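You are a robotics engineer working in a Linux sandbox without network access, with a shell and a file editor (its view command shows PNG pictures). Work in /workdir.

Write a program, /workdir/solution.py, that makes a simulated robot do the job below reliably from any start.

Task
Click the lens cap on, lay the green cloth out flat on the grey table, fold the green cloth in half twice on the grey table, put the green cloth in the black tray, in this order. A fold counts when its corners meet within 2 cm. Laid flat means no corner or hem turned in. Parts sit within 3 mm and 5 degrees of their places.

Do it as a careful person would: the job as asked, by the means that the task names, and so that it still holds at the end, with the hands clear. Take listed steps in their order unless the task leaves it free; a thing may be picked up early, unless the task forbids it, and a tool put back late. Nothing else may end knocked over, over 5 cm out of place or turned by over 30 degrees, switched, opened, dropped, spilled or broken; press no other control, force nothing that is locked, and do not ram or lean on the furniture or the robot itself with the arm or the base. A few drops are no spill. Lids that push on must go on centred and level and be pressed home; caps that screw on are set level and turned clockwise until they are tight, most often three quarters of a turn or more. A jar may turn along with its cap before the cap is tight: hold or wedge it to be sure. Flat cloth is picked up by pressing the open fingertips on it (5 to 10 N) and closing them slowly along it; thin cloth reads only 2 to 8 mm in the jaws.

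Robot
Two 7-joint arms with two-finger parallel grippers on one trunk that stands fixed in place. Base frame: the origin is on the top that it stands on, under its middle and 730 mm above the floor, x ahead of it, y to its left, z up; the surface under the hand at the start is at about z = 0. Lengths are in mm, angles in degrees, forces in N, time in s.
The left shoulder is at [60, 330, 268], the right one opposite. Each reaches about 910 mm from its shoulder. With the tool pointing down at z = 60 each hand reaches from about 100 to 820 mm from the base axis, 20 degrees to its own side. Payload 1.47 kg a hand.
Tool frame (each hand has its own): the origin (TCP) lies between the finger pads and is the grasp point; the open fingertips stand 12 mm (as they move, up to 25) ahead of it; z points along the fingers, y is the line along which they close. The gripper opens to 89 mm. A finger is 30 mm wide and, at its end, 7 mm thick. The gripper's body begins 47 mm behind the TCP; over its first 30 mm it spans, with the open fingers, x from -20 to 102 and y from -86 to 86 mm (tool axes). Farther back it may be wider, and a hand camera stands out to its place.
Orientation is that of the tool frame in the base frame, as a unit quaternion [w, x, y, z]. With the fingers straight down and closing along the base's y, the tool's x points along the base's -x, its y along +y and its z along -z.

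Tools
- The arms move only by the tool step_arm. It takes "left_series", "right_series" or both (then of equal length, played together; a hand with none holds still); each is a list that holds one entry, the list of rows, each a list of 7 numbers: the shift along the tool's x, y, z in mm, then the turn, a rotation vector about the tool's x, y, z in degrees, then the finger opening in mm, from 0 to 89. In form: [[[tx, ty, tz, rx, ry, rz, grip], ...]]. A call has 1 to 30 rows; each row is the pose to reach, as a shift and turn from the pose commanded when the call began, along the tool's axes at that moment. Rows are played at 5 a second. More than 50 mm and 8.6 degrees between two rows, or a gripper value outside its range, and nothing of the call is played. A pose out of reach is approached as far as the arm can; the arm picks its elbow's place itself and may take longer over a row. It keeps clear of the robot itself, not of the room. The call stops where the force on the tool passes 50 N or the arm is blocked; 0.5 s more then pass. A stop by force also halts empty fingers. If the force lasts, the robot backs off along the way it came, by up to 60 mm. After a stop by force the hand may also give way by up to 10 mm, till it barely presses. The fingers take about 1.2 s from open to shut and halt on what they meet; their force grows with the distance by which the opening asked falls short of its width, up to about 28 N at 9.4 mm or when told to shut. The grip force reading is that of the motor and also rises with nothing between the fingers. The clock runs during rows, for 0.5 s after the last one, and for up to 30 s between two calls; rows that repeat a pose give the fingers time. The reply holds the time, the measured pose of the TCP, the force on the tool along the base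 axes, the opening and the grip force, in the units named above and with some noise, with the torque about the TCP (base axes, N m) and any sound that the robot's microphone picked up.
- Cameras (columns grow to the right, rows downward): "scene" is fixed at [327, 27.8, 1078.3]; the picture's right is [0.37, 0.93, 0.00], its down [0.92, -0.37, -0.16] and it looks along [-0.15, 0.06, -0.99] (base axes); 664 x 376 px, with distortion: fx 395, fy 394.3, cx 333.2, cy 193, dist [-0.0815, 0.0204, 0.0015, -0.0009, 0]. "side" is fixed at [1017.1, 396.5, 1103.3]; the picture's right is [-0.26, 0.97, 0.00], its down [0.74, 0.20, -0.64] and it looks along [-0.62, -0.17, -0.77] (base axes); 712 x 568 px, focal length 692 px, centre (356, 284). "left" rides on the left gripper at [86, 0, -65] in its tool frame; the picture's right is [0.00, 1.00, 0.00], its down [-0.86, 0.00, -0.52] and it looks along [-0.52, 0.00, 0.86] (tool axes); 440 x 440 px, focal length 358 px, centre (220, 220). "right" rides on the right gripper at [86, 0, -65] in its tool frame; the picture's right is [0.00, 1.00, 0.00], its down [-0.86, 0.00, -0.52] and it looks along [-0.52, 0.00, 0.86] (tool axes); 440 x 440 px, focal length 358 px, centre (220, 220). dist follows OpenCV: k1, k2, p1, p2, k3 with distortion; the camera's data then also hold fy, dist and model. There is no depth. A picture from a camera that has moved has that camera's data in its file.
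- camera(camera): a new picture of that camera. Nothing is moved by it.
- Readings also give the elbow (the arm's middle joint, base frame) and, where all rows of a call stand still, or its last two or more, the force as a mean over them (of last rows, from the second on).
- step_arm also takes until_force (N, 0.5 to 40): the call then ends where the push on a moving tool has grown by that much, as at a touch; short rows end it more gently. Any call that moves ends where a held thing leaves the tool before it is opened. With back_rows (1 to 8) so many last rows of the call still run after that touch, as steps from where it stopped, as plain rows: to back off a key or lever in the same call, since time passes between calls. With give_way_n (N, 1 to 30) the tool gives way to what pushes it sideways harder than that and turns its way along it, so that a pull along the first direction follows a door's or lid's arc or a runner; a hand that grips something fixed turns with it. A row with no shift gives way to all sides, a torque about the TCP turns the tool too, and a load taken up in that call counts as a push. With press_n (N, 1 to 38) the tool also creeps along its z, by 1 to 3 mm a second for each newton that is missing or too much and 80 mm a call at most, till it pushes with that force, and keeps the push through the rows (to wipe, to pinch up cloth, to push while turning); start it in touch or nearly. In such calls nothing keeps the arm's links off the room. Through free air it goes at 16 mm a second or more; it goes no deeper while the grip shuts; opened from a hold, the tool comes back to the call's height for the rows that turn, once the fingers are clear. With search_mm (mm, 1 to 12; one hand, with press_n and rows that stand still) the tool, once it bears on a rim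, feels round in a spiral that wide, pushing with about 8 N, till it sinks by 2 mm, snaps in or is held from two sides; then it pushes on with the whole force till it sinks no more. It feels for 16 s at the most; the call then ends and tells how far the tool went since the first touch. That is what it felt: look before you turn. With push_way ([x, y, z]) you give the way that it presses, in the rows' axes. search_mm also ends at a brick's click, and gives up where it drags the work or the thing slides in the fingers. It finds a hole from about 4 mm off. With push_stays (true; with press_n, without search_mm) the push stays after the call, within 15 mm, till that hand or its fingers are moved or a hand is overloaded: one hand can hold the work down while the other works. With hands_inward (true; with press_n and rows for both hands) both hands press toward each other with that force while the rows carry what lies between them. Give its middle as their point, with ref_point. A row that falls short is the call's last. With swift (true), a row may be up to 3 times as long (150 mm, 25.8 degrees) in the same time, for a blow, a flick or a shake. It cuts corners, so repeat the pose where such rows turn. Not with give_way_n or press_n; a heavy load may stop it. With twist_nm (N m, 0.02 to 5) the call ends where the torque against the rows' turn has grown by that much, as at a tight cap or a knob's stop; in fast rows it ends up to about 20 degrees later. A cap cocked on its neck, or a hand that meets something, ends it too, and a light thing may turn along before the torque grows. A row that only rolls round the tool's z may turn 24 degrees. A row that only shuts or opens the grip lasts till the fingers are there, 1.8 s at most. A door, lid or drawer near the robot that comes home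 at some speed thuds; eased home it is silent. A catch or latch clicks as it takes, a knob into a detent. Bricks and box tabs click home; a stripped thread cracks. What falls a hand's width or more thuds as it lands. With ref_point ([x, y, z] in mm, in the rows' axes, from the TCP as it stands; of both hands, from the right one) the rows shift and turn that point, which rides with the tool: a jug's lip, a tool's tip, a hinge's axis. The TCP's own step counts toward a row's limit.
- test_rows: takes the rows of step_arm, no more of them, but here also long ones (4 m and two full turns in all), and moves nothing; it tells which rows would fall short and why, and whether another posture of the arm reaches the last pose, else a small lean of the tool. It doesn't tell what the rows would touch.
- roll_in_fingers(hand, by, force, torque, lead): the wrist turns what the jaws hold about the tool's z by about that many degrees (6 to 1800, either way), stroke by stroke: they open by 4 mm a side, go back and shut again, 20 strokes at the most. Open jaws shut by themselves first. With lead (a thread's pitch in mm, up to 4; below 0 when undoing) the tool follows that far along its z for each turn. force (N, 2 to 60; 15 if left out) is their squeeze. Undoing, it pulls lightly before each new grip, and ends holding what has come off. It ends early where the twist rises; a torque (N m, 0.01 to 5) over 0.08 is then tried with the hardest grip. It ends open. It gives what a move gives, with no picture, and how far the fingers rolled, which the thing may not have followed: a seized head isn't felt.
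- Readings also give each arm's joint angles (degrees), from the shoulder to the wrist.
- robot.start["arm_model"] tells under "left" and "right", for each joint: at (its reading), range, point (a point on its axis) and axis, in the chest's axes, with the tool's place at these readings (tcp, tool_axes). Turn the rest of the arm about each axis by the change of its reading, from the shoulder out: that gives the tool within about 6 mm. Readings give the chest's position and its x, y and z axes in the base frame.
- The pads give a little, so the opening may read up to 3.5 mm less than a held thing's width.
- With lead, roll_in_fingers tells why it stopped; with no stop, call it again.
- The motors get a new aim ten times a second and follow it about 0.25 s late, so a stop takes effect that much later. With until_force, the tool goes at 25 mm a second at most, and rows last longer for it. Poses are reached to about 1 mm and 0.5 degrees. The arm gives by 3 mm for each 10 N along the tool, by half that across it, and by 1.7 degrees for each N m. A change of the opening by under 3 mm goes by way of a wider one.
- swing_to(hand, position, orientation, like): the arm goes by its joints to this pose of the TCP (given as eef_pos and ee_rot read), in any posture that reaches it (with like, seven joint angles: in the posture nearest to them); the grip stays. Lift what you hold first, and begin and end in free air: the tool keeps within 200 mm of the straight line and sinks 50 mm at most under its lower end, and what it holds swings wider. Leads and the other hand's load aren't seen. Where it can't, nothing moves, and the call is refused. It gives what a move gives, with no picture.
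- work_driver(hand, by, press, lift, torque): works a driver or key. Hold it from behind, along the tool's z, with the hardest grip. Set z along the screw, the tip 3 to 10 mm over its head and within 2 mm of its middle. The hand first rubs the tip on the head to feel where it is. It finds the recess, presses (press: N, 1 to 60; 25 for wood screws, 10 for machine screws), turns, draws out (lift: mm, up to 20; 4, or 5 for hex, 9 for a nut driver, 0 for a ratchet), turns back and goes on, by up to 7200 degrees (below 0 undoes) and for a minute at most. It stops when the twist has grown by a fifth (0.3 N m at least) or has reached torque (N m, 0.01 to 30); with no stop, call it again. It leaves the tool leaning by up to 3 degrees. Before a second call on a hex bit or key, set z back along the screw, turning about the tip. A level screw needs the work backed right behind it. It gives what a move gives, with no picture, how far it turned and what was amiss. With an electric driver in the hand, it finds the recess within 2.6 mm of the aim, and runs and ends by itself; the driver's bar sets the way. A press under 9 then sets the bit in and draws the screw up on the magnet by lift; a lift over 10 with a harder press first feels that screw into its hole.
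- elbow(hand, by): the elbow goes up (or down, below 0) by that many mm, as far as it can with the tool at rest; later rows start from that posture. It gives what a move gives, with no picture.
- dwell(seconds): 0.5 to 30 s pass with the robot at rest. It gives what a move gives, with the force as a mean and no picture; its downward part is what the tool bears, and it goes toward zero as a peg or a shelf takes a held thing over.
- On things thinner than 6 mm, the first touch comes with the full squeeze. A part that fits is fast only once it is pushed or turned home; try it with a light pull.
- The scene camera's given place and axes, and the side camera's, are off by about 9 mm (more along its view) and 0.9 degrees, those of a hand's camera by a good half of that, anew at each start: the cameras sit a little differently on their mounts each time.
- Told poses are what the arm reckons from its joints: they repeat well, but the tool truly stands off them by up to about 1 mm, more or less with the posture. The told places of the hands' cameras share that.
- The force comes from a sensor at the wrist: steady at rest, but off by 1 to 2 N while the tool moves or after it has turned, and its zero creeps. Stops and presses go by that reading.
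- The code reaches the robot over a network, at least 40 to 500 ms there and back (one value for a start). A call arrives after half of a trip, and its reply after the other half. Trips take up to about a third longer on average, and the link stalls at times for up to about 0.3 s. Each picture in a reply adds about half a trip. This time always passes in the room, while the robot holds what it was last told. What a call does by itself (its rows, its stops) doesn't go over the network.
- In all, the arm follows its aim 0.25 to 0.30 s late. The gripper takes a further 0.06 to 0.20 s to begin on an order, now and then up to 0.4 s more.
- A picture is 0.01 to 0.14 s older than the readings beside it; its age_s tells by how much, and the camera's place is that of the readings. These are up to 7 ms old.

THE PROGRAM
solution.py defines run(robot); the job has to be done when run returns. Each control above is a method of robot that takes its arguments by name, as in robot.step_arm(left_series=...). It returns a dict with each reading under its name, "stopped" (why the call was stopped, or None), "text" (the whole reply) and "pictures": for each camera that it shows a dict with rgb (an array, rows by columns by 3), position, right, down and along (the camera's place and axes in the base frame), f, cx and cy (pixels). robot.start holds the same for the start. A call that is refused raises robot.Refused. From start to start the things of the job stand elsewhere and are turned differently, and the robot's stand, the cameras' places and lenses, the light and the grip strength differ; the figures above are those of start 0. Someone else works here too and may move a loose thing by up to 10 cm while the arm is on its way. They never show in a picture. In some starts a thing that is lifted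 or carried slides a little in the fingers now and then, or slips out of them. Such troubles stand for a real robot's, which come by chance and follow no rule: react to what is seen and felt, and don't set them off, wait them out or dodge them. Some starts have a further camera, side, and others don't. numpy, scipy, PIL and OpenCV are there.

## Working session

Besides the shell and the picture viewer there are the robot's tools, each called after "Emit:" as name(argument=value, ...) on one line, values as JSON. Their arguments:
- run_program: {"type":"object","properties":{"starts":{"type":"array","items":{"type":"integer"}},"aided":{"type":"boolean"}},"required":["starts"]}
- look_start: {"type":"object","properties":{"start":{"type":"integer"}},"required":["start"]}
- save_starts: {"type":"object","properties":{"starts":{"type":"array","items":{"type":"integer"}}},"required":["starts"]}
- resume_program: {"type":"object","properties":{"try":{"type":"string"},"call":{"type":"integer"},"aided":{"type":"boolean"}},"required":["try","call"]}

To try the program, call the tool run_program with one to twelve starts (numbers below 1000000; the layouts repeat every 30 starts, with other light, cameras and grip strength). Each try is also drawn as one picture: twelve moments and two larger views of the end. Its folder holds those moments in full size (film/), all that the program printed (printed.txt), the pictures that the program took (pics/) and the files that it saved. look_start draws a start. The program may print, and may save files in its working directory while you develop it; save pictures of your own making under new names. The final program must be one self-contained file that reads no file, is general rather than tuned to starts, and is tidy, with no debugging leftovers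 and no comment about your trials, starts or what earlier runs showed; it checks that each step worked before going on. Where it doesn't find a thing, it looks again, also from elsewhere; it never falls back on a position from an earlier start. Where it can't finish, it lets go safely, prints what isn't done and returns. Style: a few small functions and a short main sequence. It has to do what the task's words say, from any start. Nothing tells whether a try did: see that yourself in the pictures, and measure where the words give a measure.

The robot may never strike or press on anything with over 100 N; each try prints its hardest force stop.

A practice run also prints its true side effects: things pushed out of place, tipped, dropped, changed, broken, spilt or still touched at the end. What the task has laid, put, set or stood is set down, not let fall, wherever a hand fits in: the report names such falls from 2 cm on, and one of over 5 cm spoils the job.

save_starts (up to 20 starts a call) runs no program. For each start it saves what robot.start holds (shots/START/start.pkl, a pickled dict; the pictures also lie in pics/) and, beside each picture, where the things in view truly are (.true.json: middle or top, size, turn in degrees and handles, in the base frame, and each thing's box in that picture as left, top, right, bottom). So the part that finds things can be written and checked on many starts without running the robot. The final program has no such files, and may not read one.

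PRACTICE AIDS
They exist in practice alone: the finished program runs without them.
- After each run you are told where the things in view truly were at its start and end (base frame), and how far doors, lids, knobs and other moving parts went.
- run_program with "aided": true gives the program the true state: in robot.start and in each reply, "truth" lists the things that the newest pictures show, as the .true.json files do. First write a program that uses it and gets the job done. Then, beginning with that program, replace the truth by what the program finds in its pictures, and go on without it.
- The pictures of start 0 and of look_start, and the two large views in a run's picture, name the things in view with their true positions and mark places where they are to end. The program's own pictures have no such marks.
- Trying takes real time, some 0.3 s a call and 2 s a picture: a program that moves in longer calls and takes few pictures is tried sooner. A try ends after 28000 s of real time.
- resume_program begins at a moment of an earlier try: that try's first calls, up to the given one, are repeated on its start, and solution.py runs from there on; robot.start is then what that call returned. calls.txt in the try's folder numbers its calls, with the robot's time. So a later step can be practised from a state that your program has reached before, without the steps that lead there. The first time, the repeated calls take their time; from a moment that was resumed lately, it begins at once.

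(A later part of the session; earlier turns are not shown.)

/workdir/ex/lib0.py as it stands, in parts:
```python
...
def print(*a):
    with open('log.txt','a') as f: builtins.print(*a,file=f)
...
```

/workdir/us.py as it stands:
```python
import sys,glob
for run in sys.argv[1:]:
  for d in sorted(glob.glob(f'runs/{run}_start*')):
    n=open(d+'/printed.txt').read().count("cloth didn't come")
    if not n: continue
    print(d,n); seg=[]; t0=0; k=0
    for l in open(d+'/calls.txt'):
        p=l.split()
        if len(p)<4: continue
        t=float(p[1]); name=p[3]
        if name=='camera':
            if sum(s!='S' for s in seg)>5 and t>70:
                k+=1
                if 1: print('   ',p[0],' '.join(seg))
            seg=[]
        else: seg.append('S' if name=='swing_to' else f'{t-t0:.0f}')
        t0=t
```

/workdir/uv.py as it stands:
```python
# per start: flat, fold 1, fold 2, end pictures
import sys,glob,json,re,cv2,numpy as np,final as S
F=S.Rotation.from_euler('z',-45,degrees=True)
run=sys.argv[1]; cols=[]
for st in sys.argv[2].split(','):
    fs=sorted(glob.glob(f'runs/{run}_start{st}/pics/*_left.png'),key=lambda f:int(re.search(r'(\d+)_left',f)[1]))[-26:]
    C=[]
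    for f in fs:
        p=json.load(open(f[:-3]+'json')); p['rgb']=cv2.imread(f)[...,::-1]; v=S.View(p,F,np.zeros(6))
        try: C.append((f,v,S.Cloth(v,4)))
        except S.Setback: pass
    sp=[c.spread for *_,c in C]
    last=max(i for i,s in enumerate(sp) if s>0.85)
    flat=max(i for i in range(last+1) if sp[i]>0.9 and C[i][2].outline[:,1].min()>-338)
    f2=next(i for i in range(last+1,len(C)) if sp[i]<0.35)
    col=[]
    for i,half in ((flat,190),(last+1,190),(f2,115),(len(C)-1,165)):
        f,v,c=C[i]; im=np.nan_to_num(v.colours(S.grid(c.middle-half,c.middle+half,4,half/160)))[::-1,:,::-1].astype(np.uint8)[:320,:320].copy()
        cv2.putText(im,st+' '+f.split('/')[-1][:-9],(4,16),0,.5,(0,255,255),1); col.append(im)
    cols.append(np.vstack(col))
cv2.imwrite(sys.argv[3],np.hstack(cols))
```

Emit:
run_program(starts=[156,157,158,159,160,161,162,163,164,165,166,167])

```text
start 156: the program ran to its end; ended at 532 s after 241 calls; force stops 0; side effects: none; picture: runs/056_start156/film.png
truly, at the start (base frame, mm): camera lens middle [110.0, 231.0, 30.0], turned -78.0 degrees; lens cap middle [231.0, 375.0, 8.0], turned 38.0 degrees; green cloth middle [444.0, 234.0, 26.0], its own corners [[376.0, 218.0, 5.0], [449.0, 249.0, 5.0], [574.0, 266.0, 1.0], [382.0, 270.0, 5.0]], 21% lying open; grey table top [-7.0, 35.0, 0.0], turned 45.0 degrees; cloth tray top [415.0, 177.0, 4.0], turned 42.0 degrees; black tray middle [415.0, 177.0, 15.0], turned 42.0 degrees
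truly, at the end (base frame, mm): camera lens middle [109.0, 232.0, 30.0], turned -79.0 degrees; lens cap middle [109.0, 232.0, 60.0], turned -39.0 degrees; green cloth middle [429.0, 198.0, 10.0], its own corners [[418.0, 91.0, 5.0], [431.0, 98.0, 14.0], [419.0, 91.0, 13.0], [419.0, 94.0, 10.0]], 26% lying open; grey table top [-7.0, 35.0, 0.0], turned 45.0 degrees; cloth tray top [412.0, 177.0, 4.0], turned 42.0 degrees
Trying again: the cloth didn't come along

start 157: the program ran to its end; ended at 410 s after 190 calls; force stops 0; side effects: none; picture: runs/056_start157/film.png
truly, at the start (base frame, mm): camera lens middle [171.0, 305.0, 30.0], turned -41.0 degrees; lens cap middle [273.0, 527.0, 8.0], turned 51.0 degrees; green cloth middle [458.0, 231.0, 25.0], its own corners [[367.0, 200.0, 5.0], [463.0, 249.0, 5.0], [588.0, 288.0, 1.0], [487.0, 166.0, 5.0]], 24% lying open; cloth tray top [386.0, 167.0, 4.0], turned 42.0 degrees
truly, at the end (base frame, mm): camera lens middle [171.0, 306.0, 30.0], turned -41.0 degrees; lens cap middle [171.0, 305.0, 61.0], turned -5.0 degrees; green cloth middle [397.0, 177.0, 8.0], its own corners [[395.0, 76.0, 10.0], [389.0, 74.0, 9.0], [395.0, 73.0, 6.0], [401.0, 71.0, 5.0]], 27% lying open; grey table top [-7.0, 35.0, 0.0], turned 45.0 degrees; cloth tray top [383.0, 167.0, 4.0], turned 43.0 degrees

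start 158: the program ran to its end; ended at 493 s after 206 calls; force stops 0; side effects: none; picture: runs/056_start158/film.png
truly, at the start (base frame, mm): camera lens middle [260.0, 356.0, 30.0], turned -161.0 degrees; lens cap middle [309.0, 464.0, 8.0], turned -56.0 degrees; green cloth middle [450.0, 233.0, 26.0], its own corners [[360.0, 198.0, 5.0], [459.0, 242.0, 5.0], [585.0, 254.0, 35.0], [388.0, 267.0, 5.0]], 22% lying open; grey table top [-7.0, 35.0, 0.0], turned 45.0 degrees; cloth tray top [425.0, 212.0, 4.0], turned 33.0 degrees; black tray middle [425.0, 212.0, 15.0], turned 33.0 degrees
truly, at the end (base frame, mm): camera lens middle [260.0, 355.0, 30.0], turned -160.0 degrees; lens cap middle [260.0, 355.0, 60.0], turned -76.0 degrees; green cloth middle [446.0, 219.0, 9.0], its own corners [[423.0, 116.0, 11.0], [421.0, 117.0, 6.0], [423.0, 117.0, 5.0], [426.0, 120.0, 12.0]], 26% lying open; grey table top [-7.0, 35.0, 0.0], turned 45.0 degrees; cloth tray top [422.0, 214.0, 4.0], turned 33.0 degrees

start 159: the program ran to its end; ended at 574 s after 285 calls; force stops 0; side effects: none; picture: runs/056_start159/film.png
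truly, at the start (base frame, mm): camera lens middle [154.0, 232.0, 30.0], turned -57.0 degrees; lens cap middle [249.0, 471.0, 8.0], turned -161.0 degrees; green cloth middle [450.0, 236.0, 26.0], its own corners [[372.0, 215.0, 5.0], [445.0, 259.0, 5.0], [589.0, 267.0, 14.0], [400.0, 263.0, 5.0]], 21% lying open; cloth tray top [435.0, 194.0, 4.0], turned 51.0 degrees; black tray middle [435.0, 194.0, 15.0], turned 51.0 degrees
truly, at the end (base frame, mm): camera lens middle [154.0, 232.0, 30.0], turned -58.0 degrees; lens cap middle [154.0, 232.0, 60.0], turned 115.0 degrees; green cloth middle [438.0, 220.0, 8.0], its own corners [[453.0, 113.0, 9.0], [444.0, 116.0, 10.0], [449.0, 117.0, 15.0], [454.0, 111.0, 7.0]], 27% lying open; grey table top [-7.0, 35.0, 0.0], turned 45.0 degrees; cloth tray top [433.0, 197.0, 4.0], turned 50.0 degrees
Trying again: the cloth didn't come along
Trying again: the cloth didn't come along

start 160: the program ran to its end; ended at 602 s after 303 calls; force stops 0; side effects: none; picture: runs/056_start160/film.png
truly, at the start (base frame, mm): camera lens middle [209.0, 336.0, 30.0], turned 54.0 degrees; lens cap middle [269.0, 408.0, 8.0], turned 105.0 degrees; green cloth middle [447.0, 239.0, 24.0], its own corners [[378.0, 220.0, 5.0], [447.0, 257.0, 5.0], [589.0, 248.0, 5.0], [379.0, 260.0, 5.0]], 26% lying open; cloth tray top [474.0, 219.0, 4.0], turned 40.0 degrees; black tray middle [474.0, 219.0, 15.0], turned 40.0 degrees
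truly, at the end (base frame, mm): camera lens middle [209.0, 336.0, 30.0], turned 54.0 degrees; lens cap middle [209.0, 336.0, 60.0], turned 87.0 degrees; green cloth middle [482.0, 238.0, 10.0], its own corners [[475.0, 131.0, 14.0], [475.0, 137.0, 11.0], [477.0, 133.0, 10.0], [480.0, 135.0, 15.0]], 26% lying open; grey table top [-7.0, 35.0, 0.0], turned 45.0 degrees; cloth tray top [468.0, 219.0, 4.0], turned 41.0 degrees
Trying again: the cloth didn't come along
Trying again: the cloth didn't come along

start 161: the program ran to its end; ended at 670 s after 328 calls; force stops 0; side effects: none; picture: runs/056_start161/film.png
truly, at the start (base frame, mm): camera lens middle [366.0, 466.0, 30.0], turned 75.0 degrees; lens cap middle [228.0, 355.0, 8.0], turned 101.0 degrees; green cloth middle [441.0, 233.0, 25.0], its own corners [[374.0, 208.0, 5.0], [456.0, 243.0, 5.0], [573.0, 253.0, 1.0], [365.0, 273.0, 5.0]], 21% lying open; grey table top [-7.0, 35.0, 0.0], turned 45.0 degrees; cloth tray top [421.0, 170.0, 4.0], turned 40.0 degrees; black tray middle [421.0, 170.0, 15.0], turned 40.0 degrees
truly, at the end (base frame, mm): camera lens middle [367.0, 467.0, 30.0], turned 75.0 degrees; lens cap middle [367.0, 467.0, 60.0], turned 116.0 degrees; green cloth middle [426.0, 189.0, 8.0], its own corners [[417.0, 88.0, 16.0], [417.0, 85.0, 15.0], [420.0, 83.0, 7.0], [428.0, 80.0, 9.0]], 26% lying open; grey table top [-7.0, 35.0, 0.0], turned 45.0 degrees; cloth tray top [413.0, 174.0, 4.0], turned 40.0 degrees
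Trying again: the cloth didn't come along
Trying again: the cloth didn't come along

start 162: the program ran to its end; ended at 419 s after 221 calls; force stops 0; side effects: none; picture: runs/056_start162/film.png
truly, at the start (base frame, mm): camera lens middle [194.0, 183.0, 30.0], turned -93.0 degrees; lens cap middle [292.0, 359.0, 8.0], turned -45.0 degrees; green cloth middle [446.0, 242.0, 24.0], its own corners [[375.0, 216.0, 5.0], [446.0, 256.0, 5.0], [587.0, 258.0, 5.0], [378.0, 275.0, 5.0]], 26% lying open; grey table top [-7.0, 35.0, 0.0], turned 45.0 degrees; cloth tray top [463.0, 224.0, 4.0], turned 51.0 degrees; black tray middle [463.0, 224.0, 15.0], turned 51.0 degrees
truly, at the end (base frame, mm): camera lens middle [194.0, 182.0, 30.0], turned -93.0 degrees; lens cap middle [194.0, 182.0, 60.0], turned -100.0 degrees; green cloth middle [470.0, 249.0, 9.0], its own corners [[477.0, 143.0, 7.0], [484.0, 149.0, 14.0], [494.0, 144.0, 6.0], [477.0, 146.0, 6.0]], 26% lying open; grey table top [-7.0, 35.0, 0.0], turned 45.0 degrees; cloth tray top [458.0, 228.0, 4.0], turned 51.0 degrees
Trying again: the cloth didn't come along

start 163: the program ran to its end; ended at 410 s after 198 calls; force stops 0; side effects: none; picture: runs/056_start163/film.png
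truly, at the start (base frame, mm): camera lens middle [189.0, 241.0, 30.0], turned -47.0 degrees; lens cap middle [149.0, 495.0, 8.0], turned -62.0 degrees; green cloth middle [458.0, 230.0, 24.0], its own corners [[376.0, 219.0, 5.0], [451.0, 260.0, 5.0], [592.0, 284.0, 1.0], [503.0, 155.0, 5.0]], 24% lying open; cloth tray top [393.0, 165.0, 4.0], turned 52.0 degrees; black tray middle [393.0, 165.0, 15.0], turned 52.0 degrees
truly, at the end (base frame, mm): camera lens middle [189.0, 241.0, 30.0], turned -47.0 degrees; lens cap middle [189.0, 241.0, 60.0], turned -159.0 degrees; green cloth middle [398.0, 185.0, 8.0], its own corners [[419.0, 85.0, 11.0], [411.0, 82.0, 10.0], [410.0, 79.0, 9.0], [414.0, 81.0, 5.0]], 26% lying open; grey table top [-7.0, 35.0, 0.0], turned 45.0 degrees; cloth tray top [389.0, 162.0, 4.0], turned 51.0 degrees

start 164: the program ran to its end; ended at 425 s after 204 calls; force stops 0; side effects: none; picture: runs/056_start164/film.png
truly, at the start (base frame, mm): camera lens middle [156.0, 454.0, 30.0], turned -100.0 degrees; lens cap middle [158.0, 231.0, 8.0], turned -129.0 degrees; green cloth middle [445.0, 239.0, 25.0], its own corners [[376.0, 218.0, 5.0], [441.0, 260.0, 5.0], [581.0, 234.0, 21.0], [364.0, 297.0, 5.0]], 26% lying open; grey table top [-7.0, 35.0, 0.0], turned 45.0 degrees; cloth tray top [430.0, 210.0, 4.0], turned 36.0 degrees; black tray middle [430.0, 210.0, 15.0], turned 36.0 degrees
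truly, at the end (base frame, mm): camera lens middle [156.0, 454.0, 30.0], turned -100.0 degrees; lens cap middle [156.0, 454.0, 60.0], turned -28.0 degrees; green cloth middle [443.0, 234.0, 10.0], its own corners [[430.0, 126.0, 5.0], [426.0, 130.0, 8.0], [422.0, 132.0, 9.0], [432.0, 136.0, 16.0]], 26% lying open; grey table top [-7.0, 35.0, 0.0], turned 45.0 degrees; cloth tray top [428.0, 214.0, 4.0], turned 36.0 degrees

start 165: the program ran to its end; ended at 492 s after 218 calls; force stops 0; side effects: none; picture: runs/056_start165/film.png
truly, at the start (base frame, mm): camera lens middle [49.0, 194.0, 30.0], turned -86.0 degrees; lens cap middle [240.0, 444.0, 8.0], turned 15.0 degrees; green cloth middle [452.0, 233.0, 29.0], its own corners [[370.0, 206.0, 5.0], [444.0, 262.0, 5.0], [595.0, 292.0, 1.0], [387.0, 235.0, 58.0]], 20% lying open; grey table top [-7.0, 35.0, 0.0], turned 45.0 degrees; cloth tray top [343.0, 182.0, 4.0], turned 51.0 degrees; black tray middle [343.0, 182.0, 15.0], turned 51.0 degrees
truly, at the end (base frame, mm): camera lens middle [49.0, 196.0, 30.0], turned -86.0 degrees; lens cap middle [49.0, 196.0, 60.0], turned -112.0 degrees; green cloth middle [354.0, 207.0, 9.0], its own corners [[357.0, 99.0, 8.0], [361.0, 106.0, 12.0], [361.0, 100.0, 5.0], [358.0, 103.0, 7.0]], 26% lying open; grey table top [-7.0, 35.0, 0.0], turned 45.0 degrees; cloth tray top [343.0, 184.0, 4.0], turned 51.0 degrees

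start 166: the program ran to its end; ended at 416 s after 215 calls; force stops 0; side effects: none; picture: runs/056_start166/film.png
truly, at the start (base frame, mm): camera lens middle [134.0, 242.0, 30.0], turned 44.0 degrees; lens cap middle [268.0, 334.0, 8.0], turned -137.0 degrees; green cloth middle [451.0, 240.0, 28.0], its own corners [[375.0, 196.0, 5.0], [453.0, 254.0, 1.0], [593.0, 292.0, 1.0], [393.0, 300.0, 14.0]], 22% lying open; cloth tray top [365.0, 126.0, 4.0], turned 46.0 degrees; black tray middle [365.0, 126.0, 15.0], turned 46.0 degrees
truly, at the end (base frame, mm): camera lens middle [134.0, 243.0, 30.0], turned 44.0 degrees; lens cap middle [134.0, 243.0, 60.0], turned 171.0 degrees; green cloth middle [380.0, 147.0, 9.0], its own corners [[374.0, 41.0, 8.0], [375.0, 46.0, 11.0], [387.0, 38.0, 7.0], [377.0, 44.0, 6.0]], 26% lying open; grey table top [-7.0, 35.0, 0.0], turned 45.0 degrees; cloth tray top [363.0, 127.0, 4.0], turned 46.0 degrees
Trying again: the cloth didn't come along

start 167: the program ran to its end; ended at 479 s after 206 calls; force stops 0; side effects: none; picture: runs/056_start167/film.png
truly, at the start (base frame, mm): camera lens middle [225.0, 405.0, 30.0], turned -98.0 degrees; lens cap middle [263.0, 310.0, 8.0], turned -53.0 degrees; green cloth middle [452.0, 232.0, 27.0], its own corners [[377.0, 218.0, 5.0], [457.0, 251.0, 5.0], [590.0, 271.0, 1.0], [421.0, 259.0, 27.0]], 19% lying open; grey table top [-7.0, 35.0, 0.0], turned 45.0 degrees; cloth tray top [397.0, 159.0, 4.0], turned 55.0 degrees; black tray middle [397.0, 159.0, 15.0], turned 55.0 degrees
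truly, at the end (base frame, mm): camera lens middle [225.0, 405.0, 30.0], turned -98.0 degrees; lens cap middle [225.0, 405.0, 60.0], turned -59.0 degrees; green cloth middle [404.0, 173.0, 8.0], its own corners [[427.0, 75.0, 10.0], [425.0, 72.0, 8.0], [433.0, 71.0, 6.0], [442.0, 71.0, 5.0]], 27% lying open; grey table top [-7.0, 35.0, 0.0], turned 45.0 degrees; cloth tray top [393.0, 158.0, 4.0], turned 55.0 degrees
Trying again: the cap is not in the fingers
```

```bash
cd /workdir && python3 - <<'EOF'
import numpy as np
C={156:[[418,91,5],[431,98,14],[419,91,13],[419,94,10]],157:[[395,76,10],[389,74,9],[395,73,6],[401,71,5]],158:[[423,116,11],[421,117,6],[423,117,5],[426,120,12]],
159:[[453,113,9],[444,116,10],[449,117,15],[454,111,7]],160:[[475,131,14],[475,137,11],[477,133,10],[480,135,15]],161:[[417,88,16],[417,85,15],[420,83,7],[428,80,9]],
162:[[477,143,7],[484,149,14],[494,144,6],[477,146,6]],163:[[419,85,11],[411,82,10],[410,79,9],[414,81,5]],164:[[430,126,5],[426,130,8],[422,132,9],[432,136,16]],
165:[[357,99,8],[361,106,12],[361,100,5],[358,103,7]],166:[[374,41,8],[375,46,11],[387,38,7],[377,44,6]],167:[[427,75,10],[425,72,8],[433,71,6],[442,71,5]]}
print({k:round(float(np.linalg.norm(np.array(c)[:,None]-np.array(c),axis=-1).max()),1) for k,c in C.items()})
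EOF
python3 uv.py 056 156,157,158,159,160,161 v/a.png; python3 uv.py 056 162,163,164,165,166,167 v/b.png
python3 -c "
import cv2
for f in 'ab': cv2.imwrite(f'v/{f}.png',cv2.resize(cv2.imread(f'v/{f}.png'),None,fx=.8,fy=.8,interpolation=cv2.INTER_AREA))"
python3 us.py 056 | awk '/^runs/{print; next} {n=0; s=0; for(i=2;i<=NF && $i!="S";i++){n++; if($i>2 && i>5) s++}; if(n>=8 && n<=11 && s==0) print}'; cmp solution.py runs/056_start167/solution.py && echo same
```

```text
{156: 17.3, 157: 13.0, 158: 8.4, 159: 11.6, 160: 6.7, 161: 15.3, 162: 17.1, 163: 11.0, 164: 15.0, 165: 9.2, 166: 15.0, 167: 17.3}
runs/056_start156 1
    99 5 2 2 2 1 2 2 1 1 S S 2
    185 4 2 6 7 2 2 2 1 2 S S 2
    207 5 2 6 6 2 2 2 1 1 S S 2
runs/056_start159 2
    86 5 2 2 2 1 2 1 1 2 S S 2
    129 4 1 2 2 1 2 1 1 1 S S 2
    229 4 1 6 6 2 2 2 1 1 S S 2
    251 5 1 6 6 2 2 2 1 1 S S 2
runs/056_start160 2
    86 4 1 2 2 1 2 2 1 1 S S 2
    158 5 2 2 2 1 2 2 1 1 S S 2
    247 5 2 5 6 2 2 2 1 1 S S 2
    269 5 1 6 6 2 2 2 2 1 S S 2
runs/056_start161 2
    85 5 2 2 1 2 1 1 2 1 1 S S 2
    113 4 2 2 2 1 1 2 1 1 S S 2
    272 5 2 6 6 2 2 2 2 1 S S 2
    294 5 2 6 6 2 2 2 1 1 S S 2
runs/056_start162 1
    88 5 1 2 2 1 1 2 1 1 S S 2
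    165 5 2 5 6 2 2 2 1 1 S S 2
    187 5 1 5 6 2 2 2 2 1 S S 2
runs/056_start166 1
    72 3 2 2 2 1 1 2 1 1 S S 2
    152 4 1 6 6 2 2 2 1 1 S S 2
    174 5 1 6 6 2 2 2 1 1 S S 2
same
```

View /workdir/v/a.png

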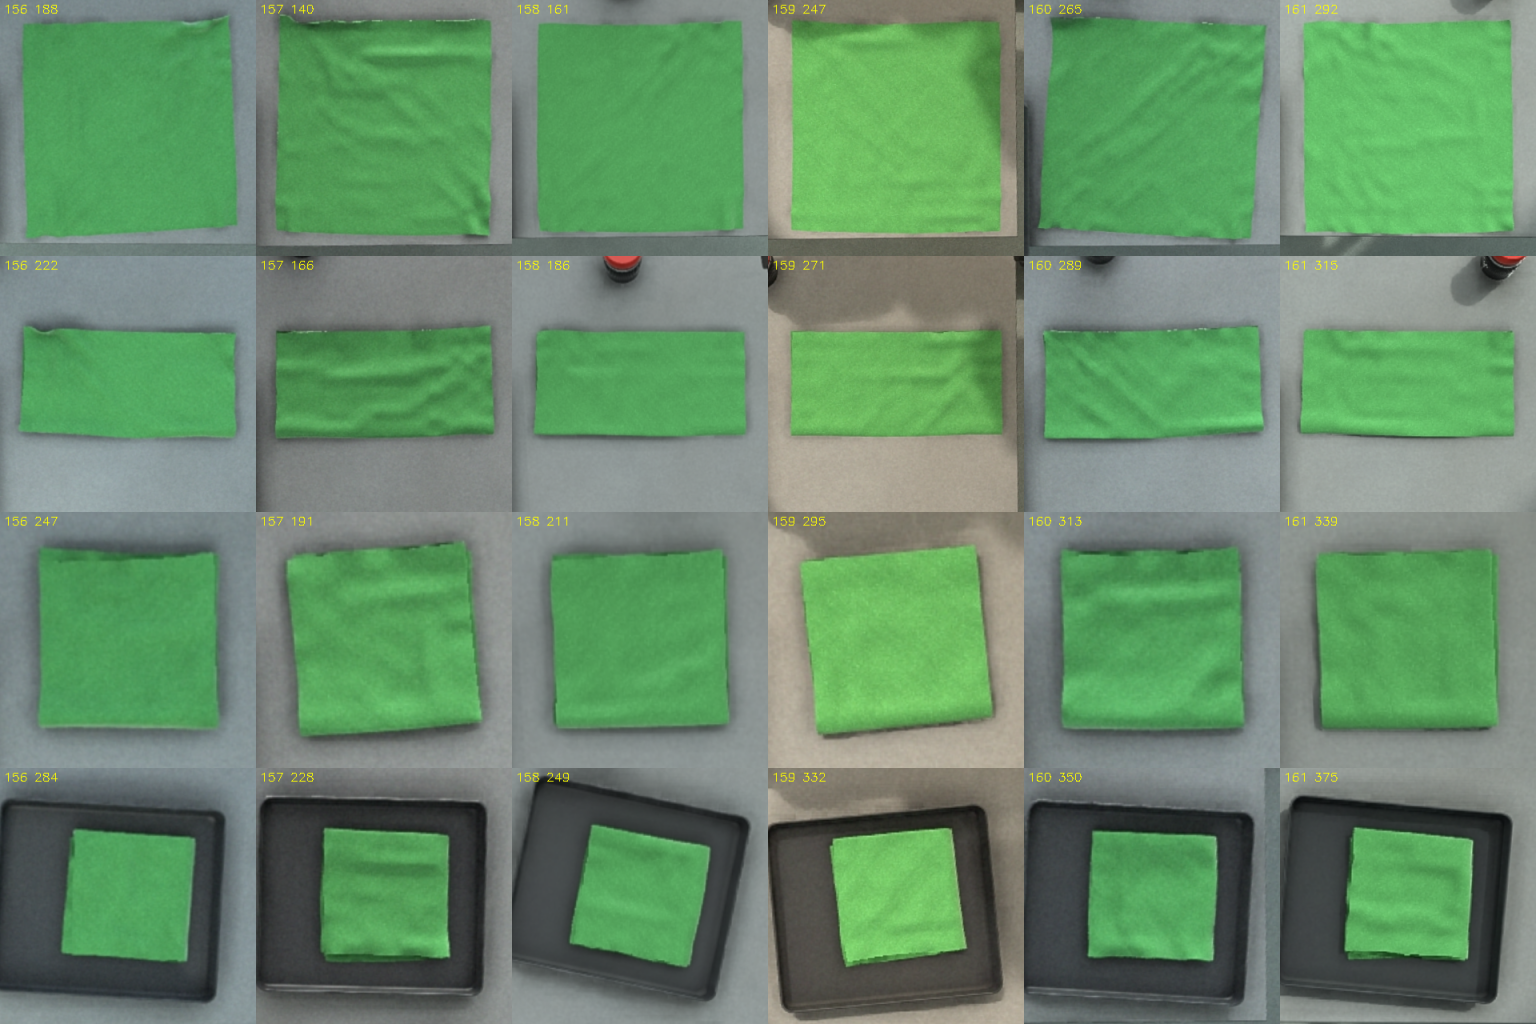

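View /workdir/v/b.png

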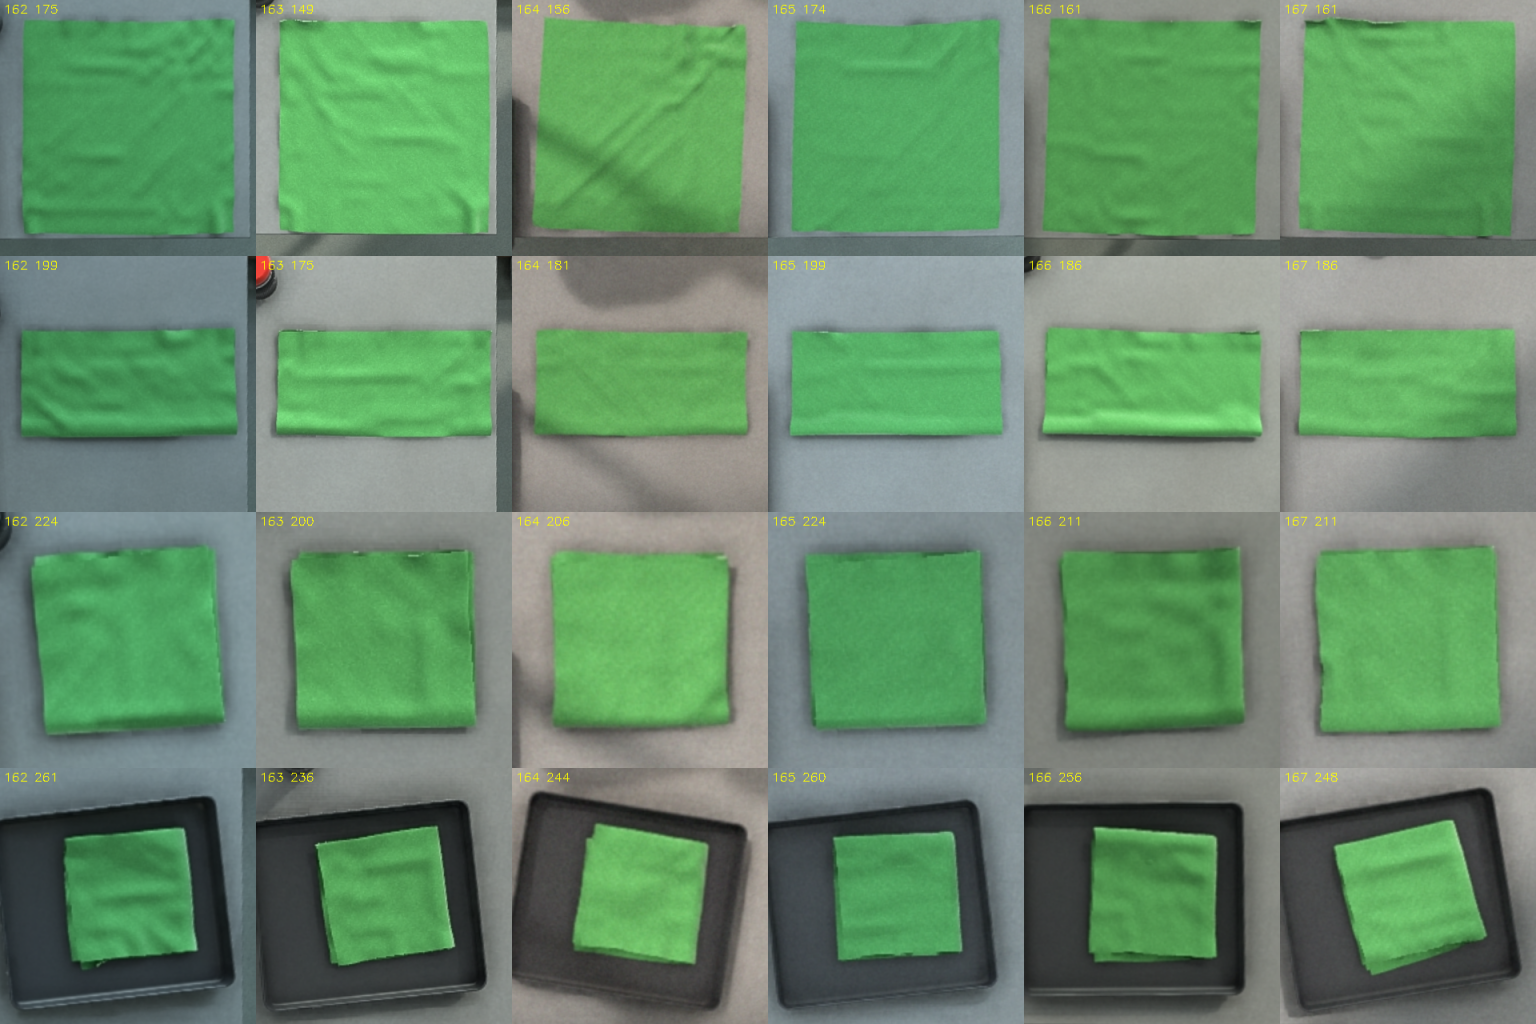

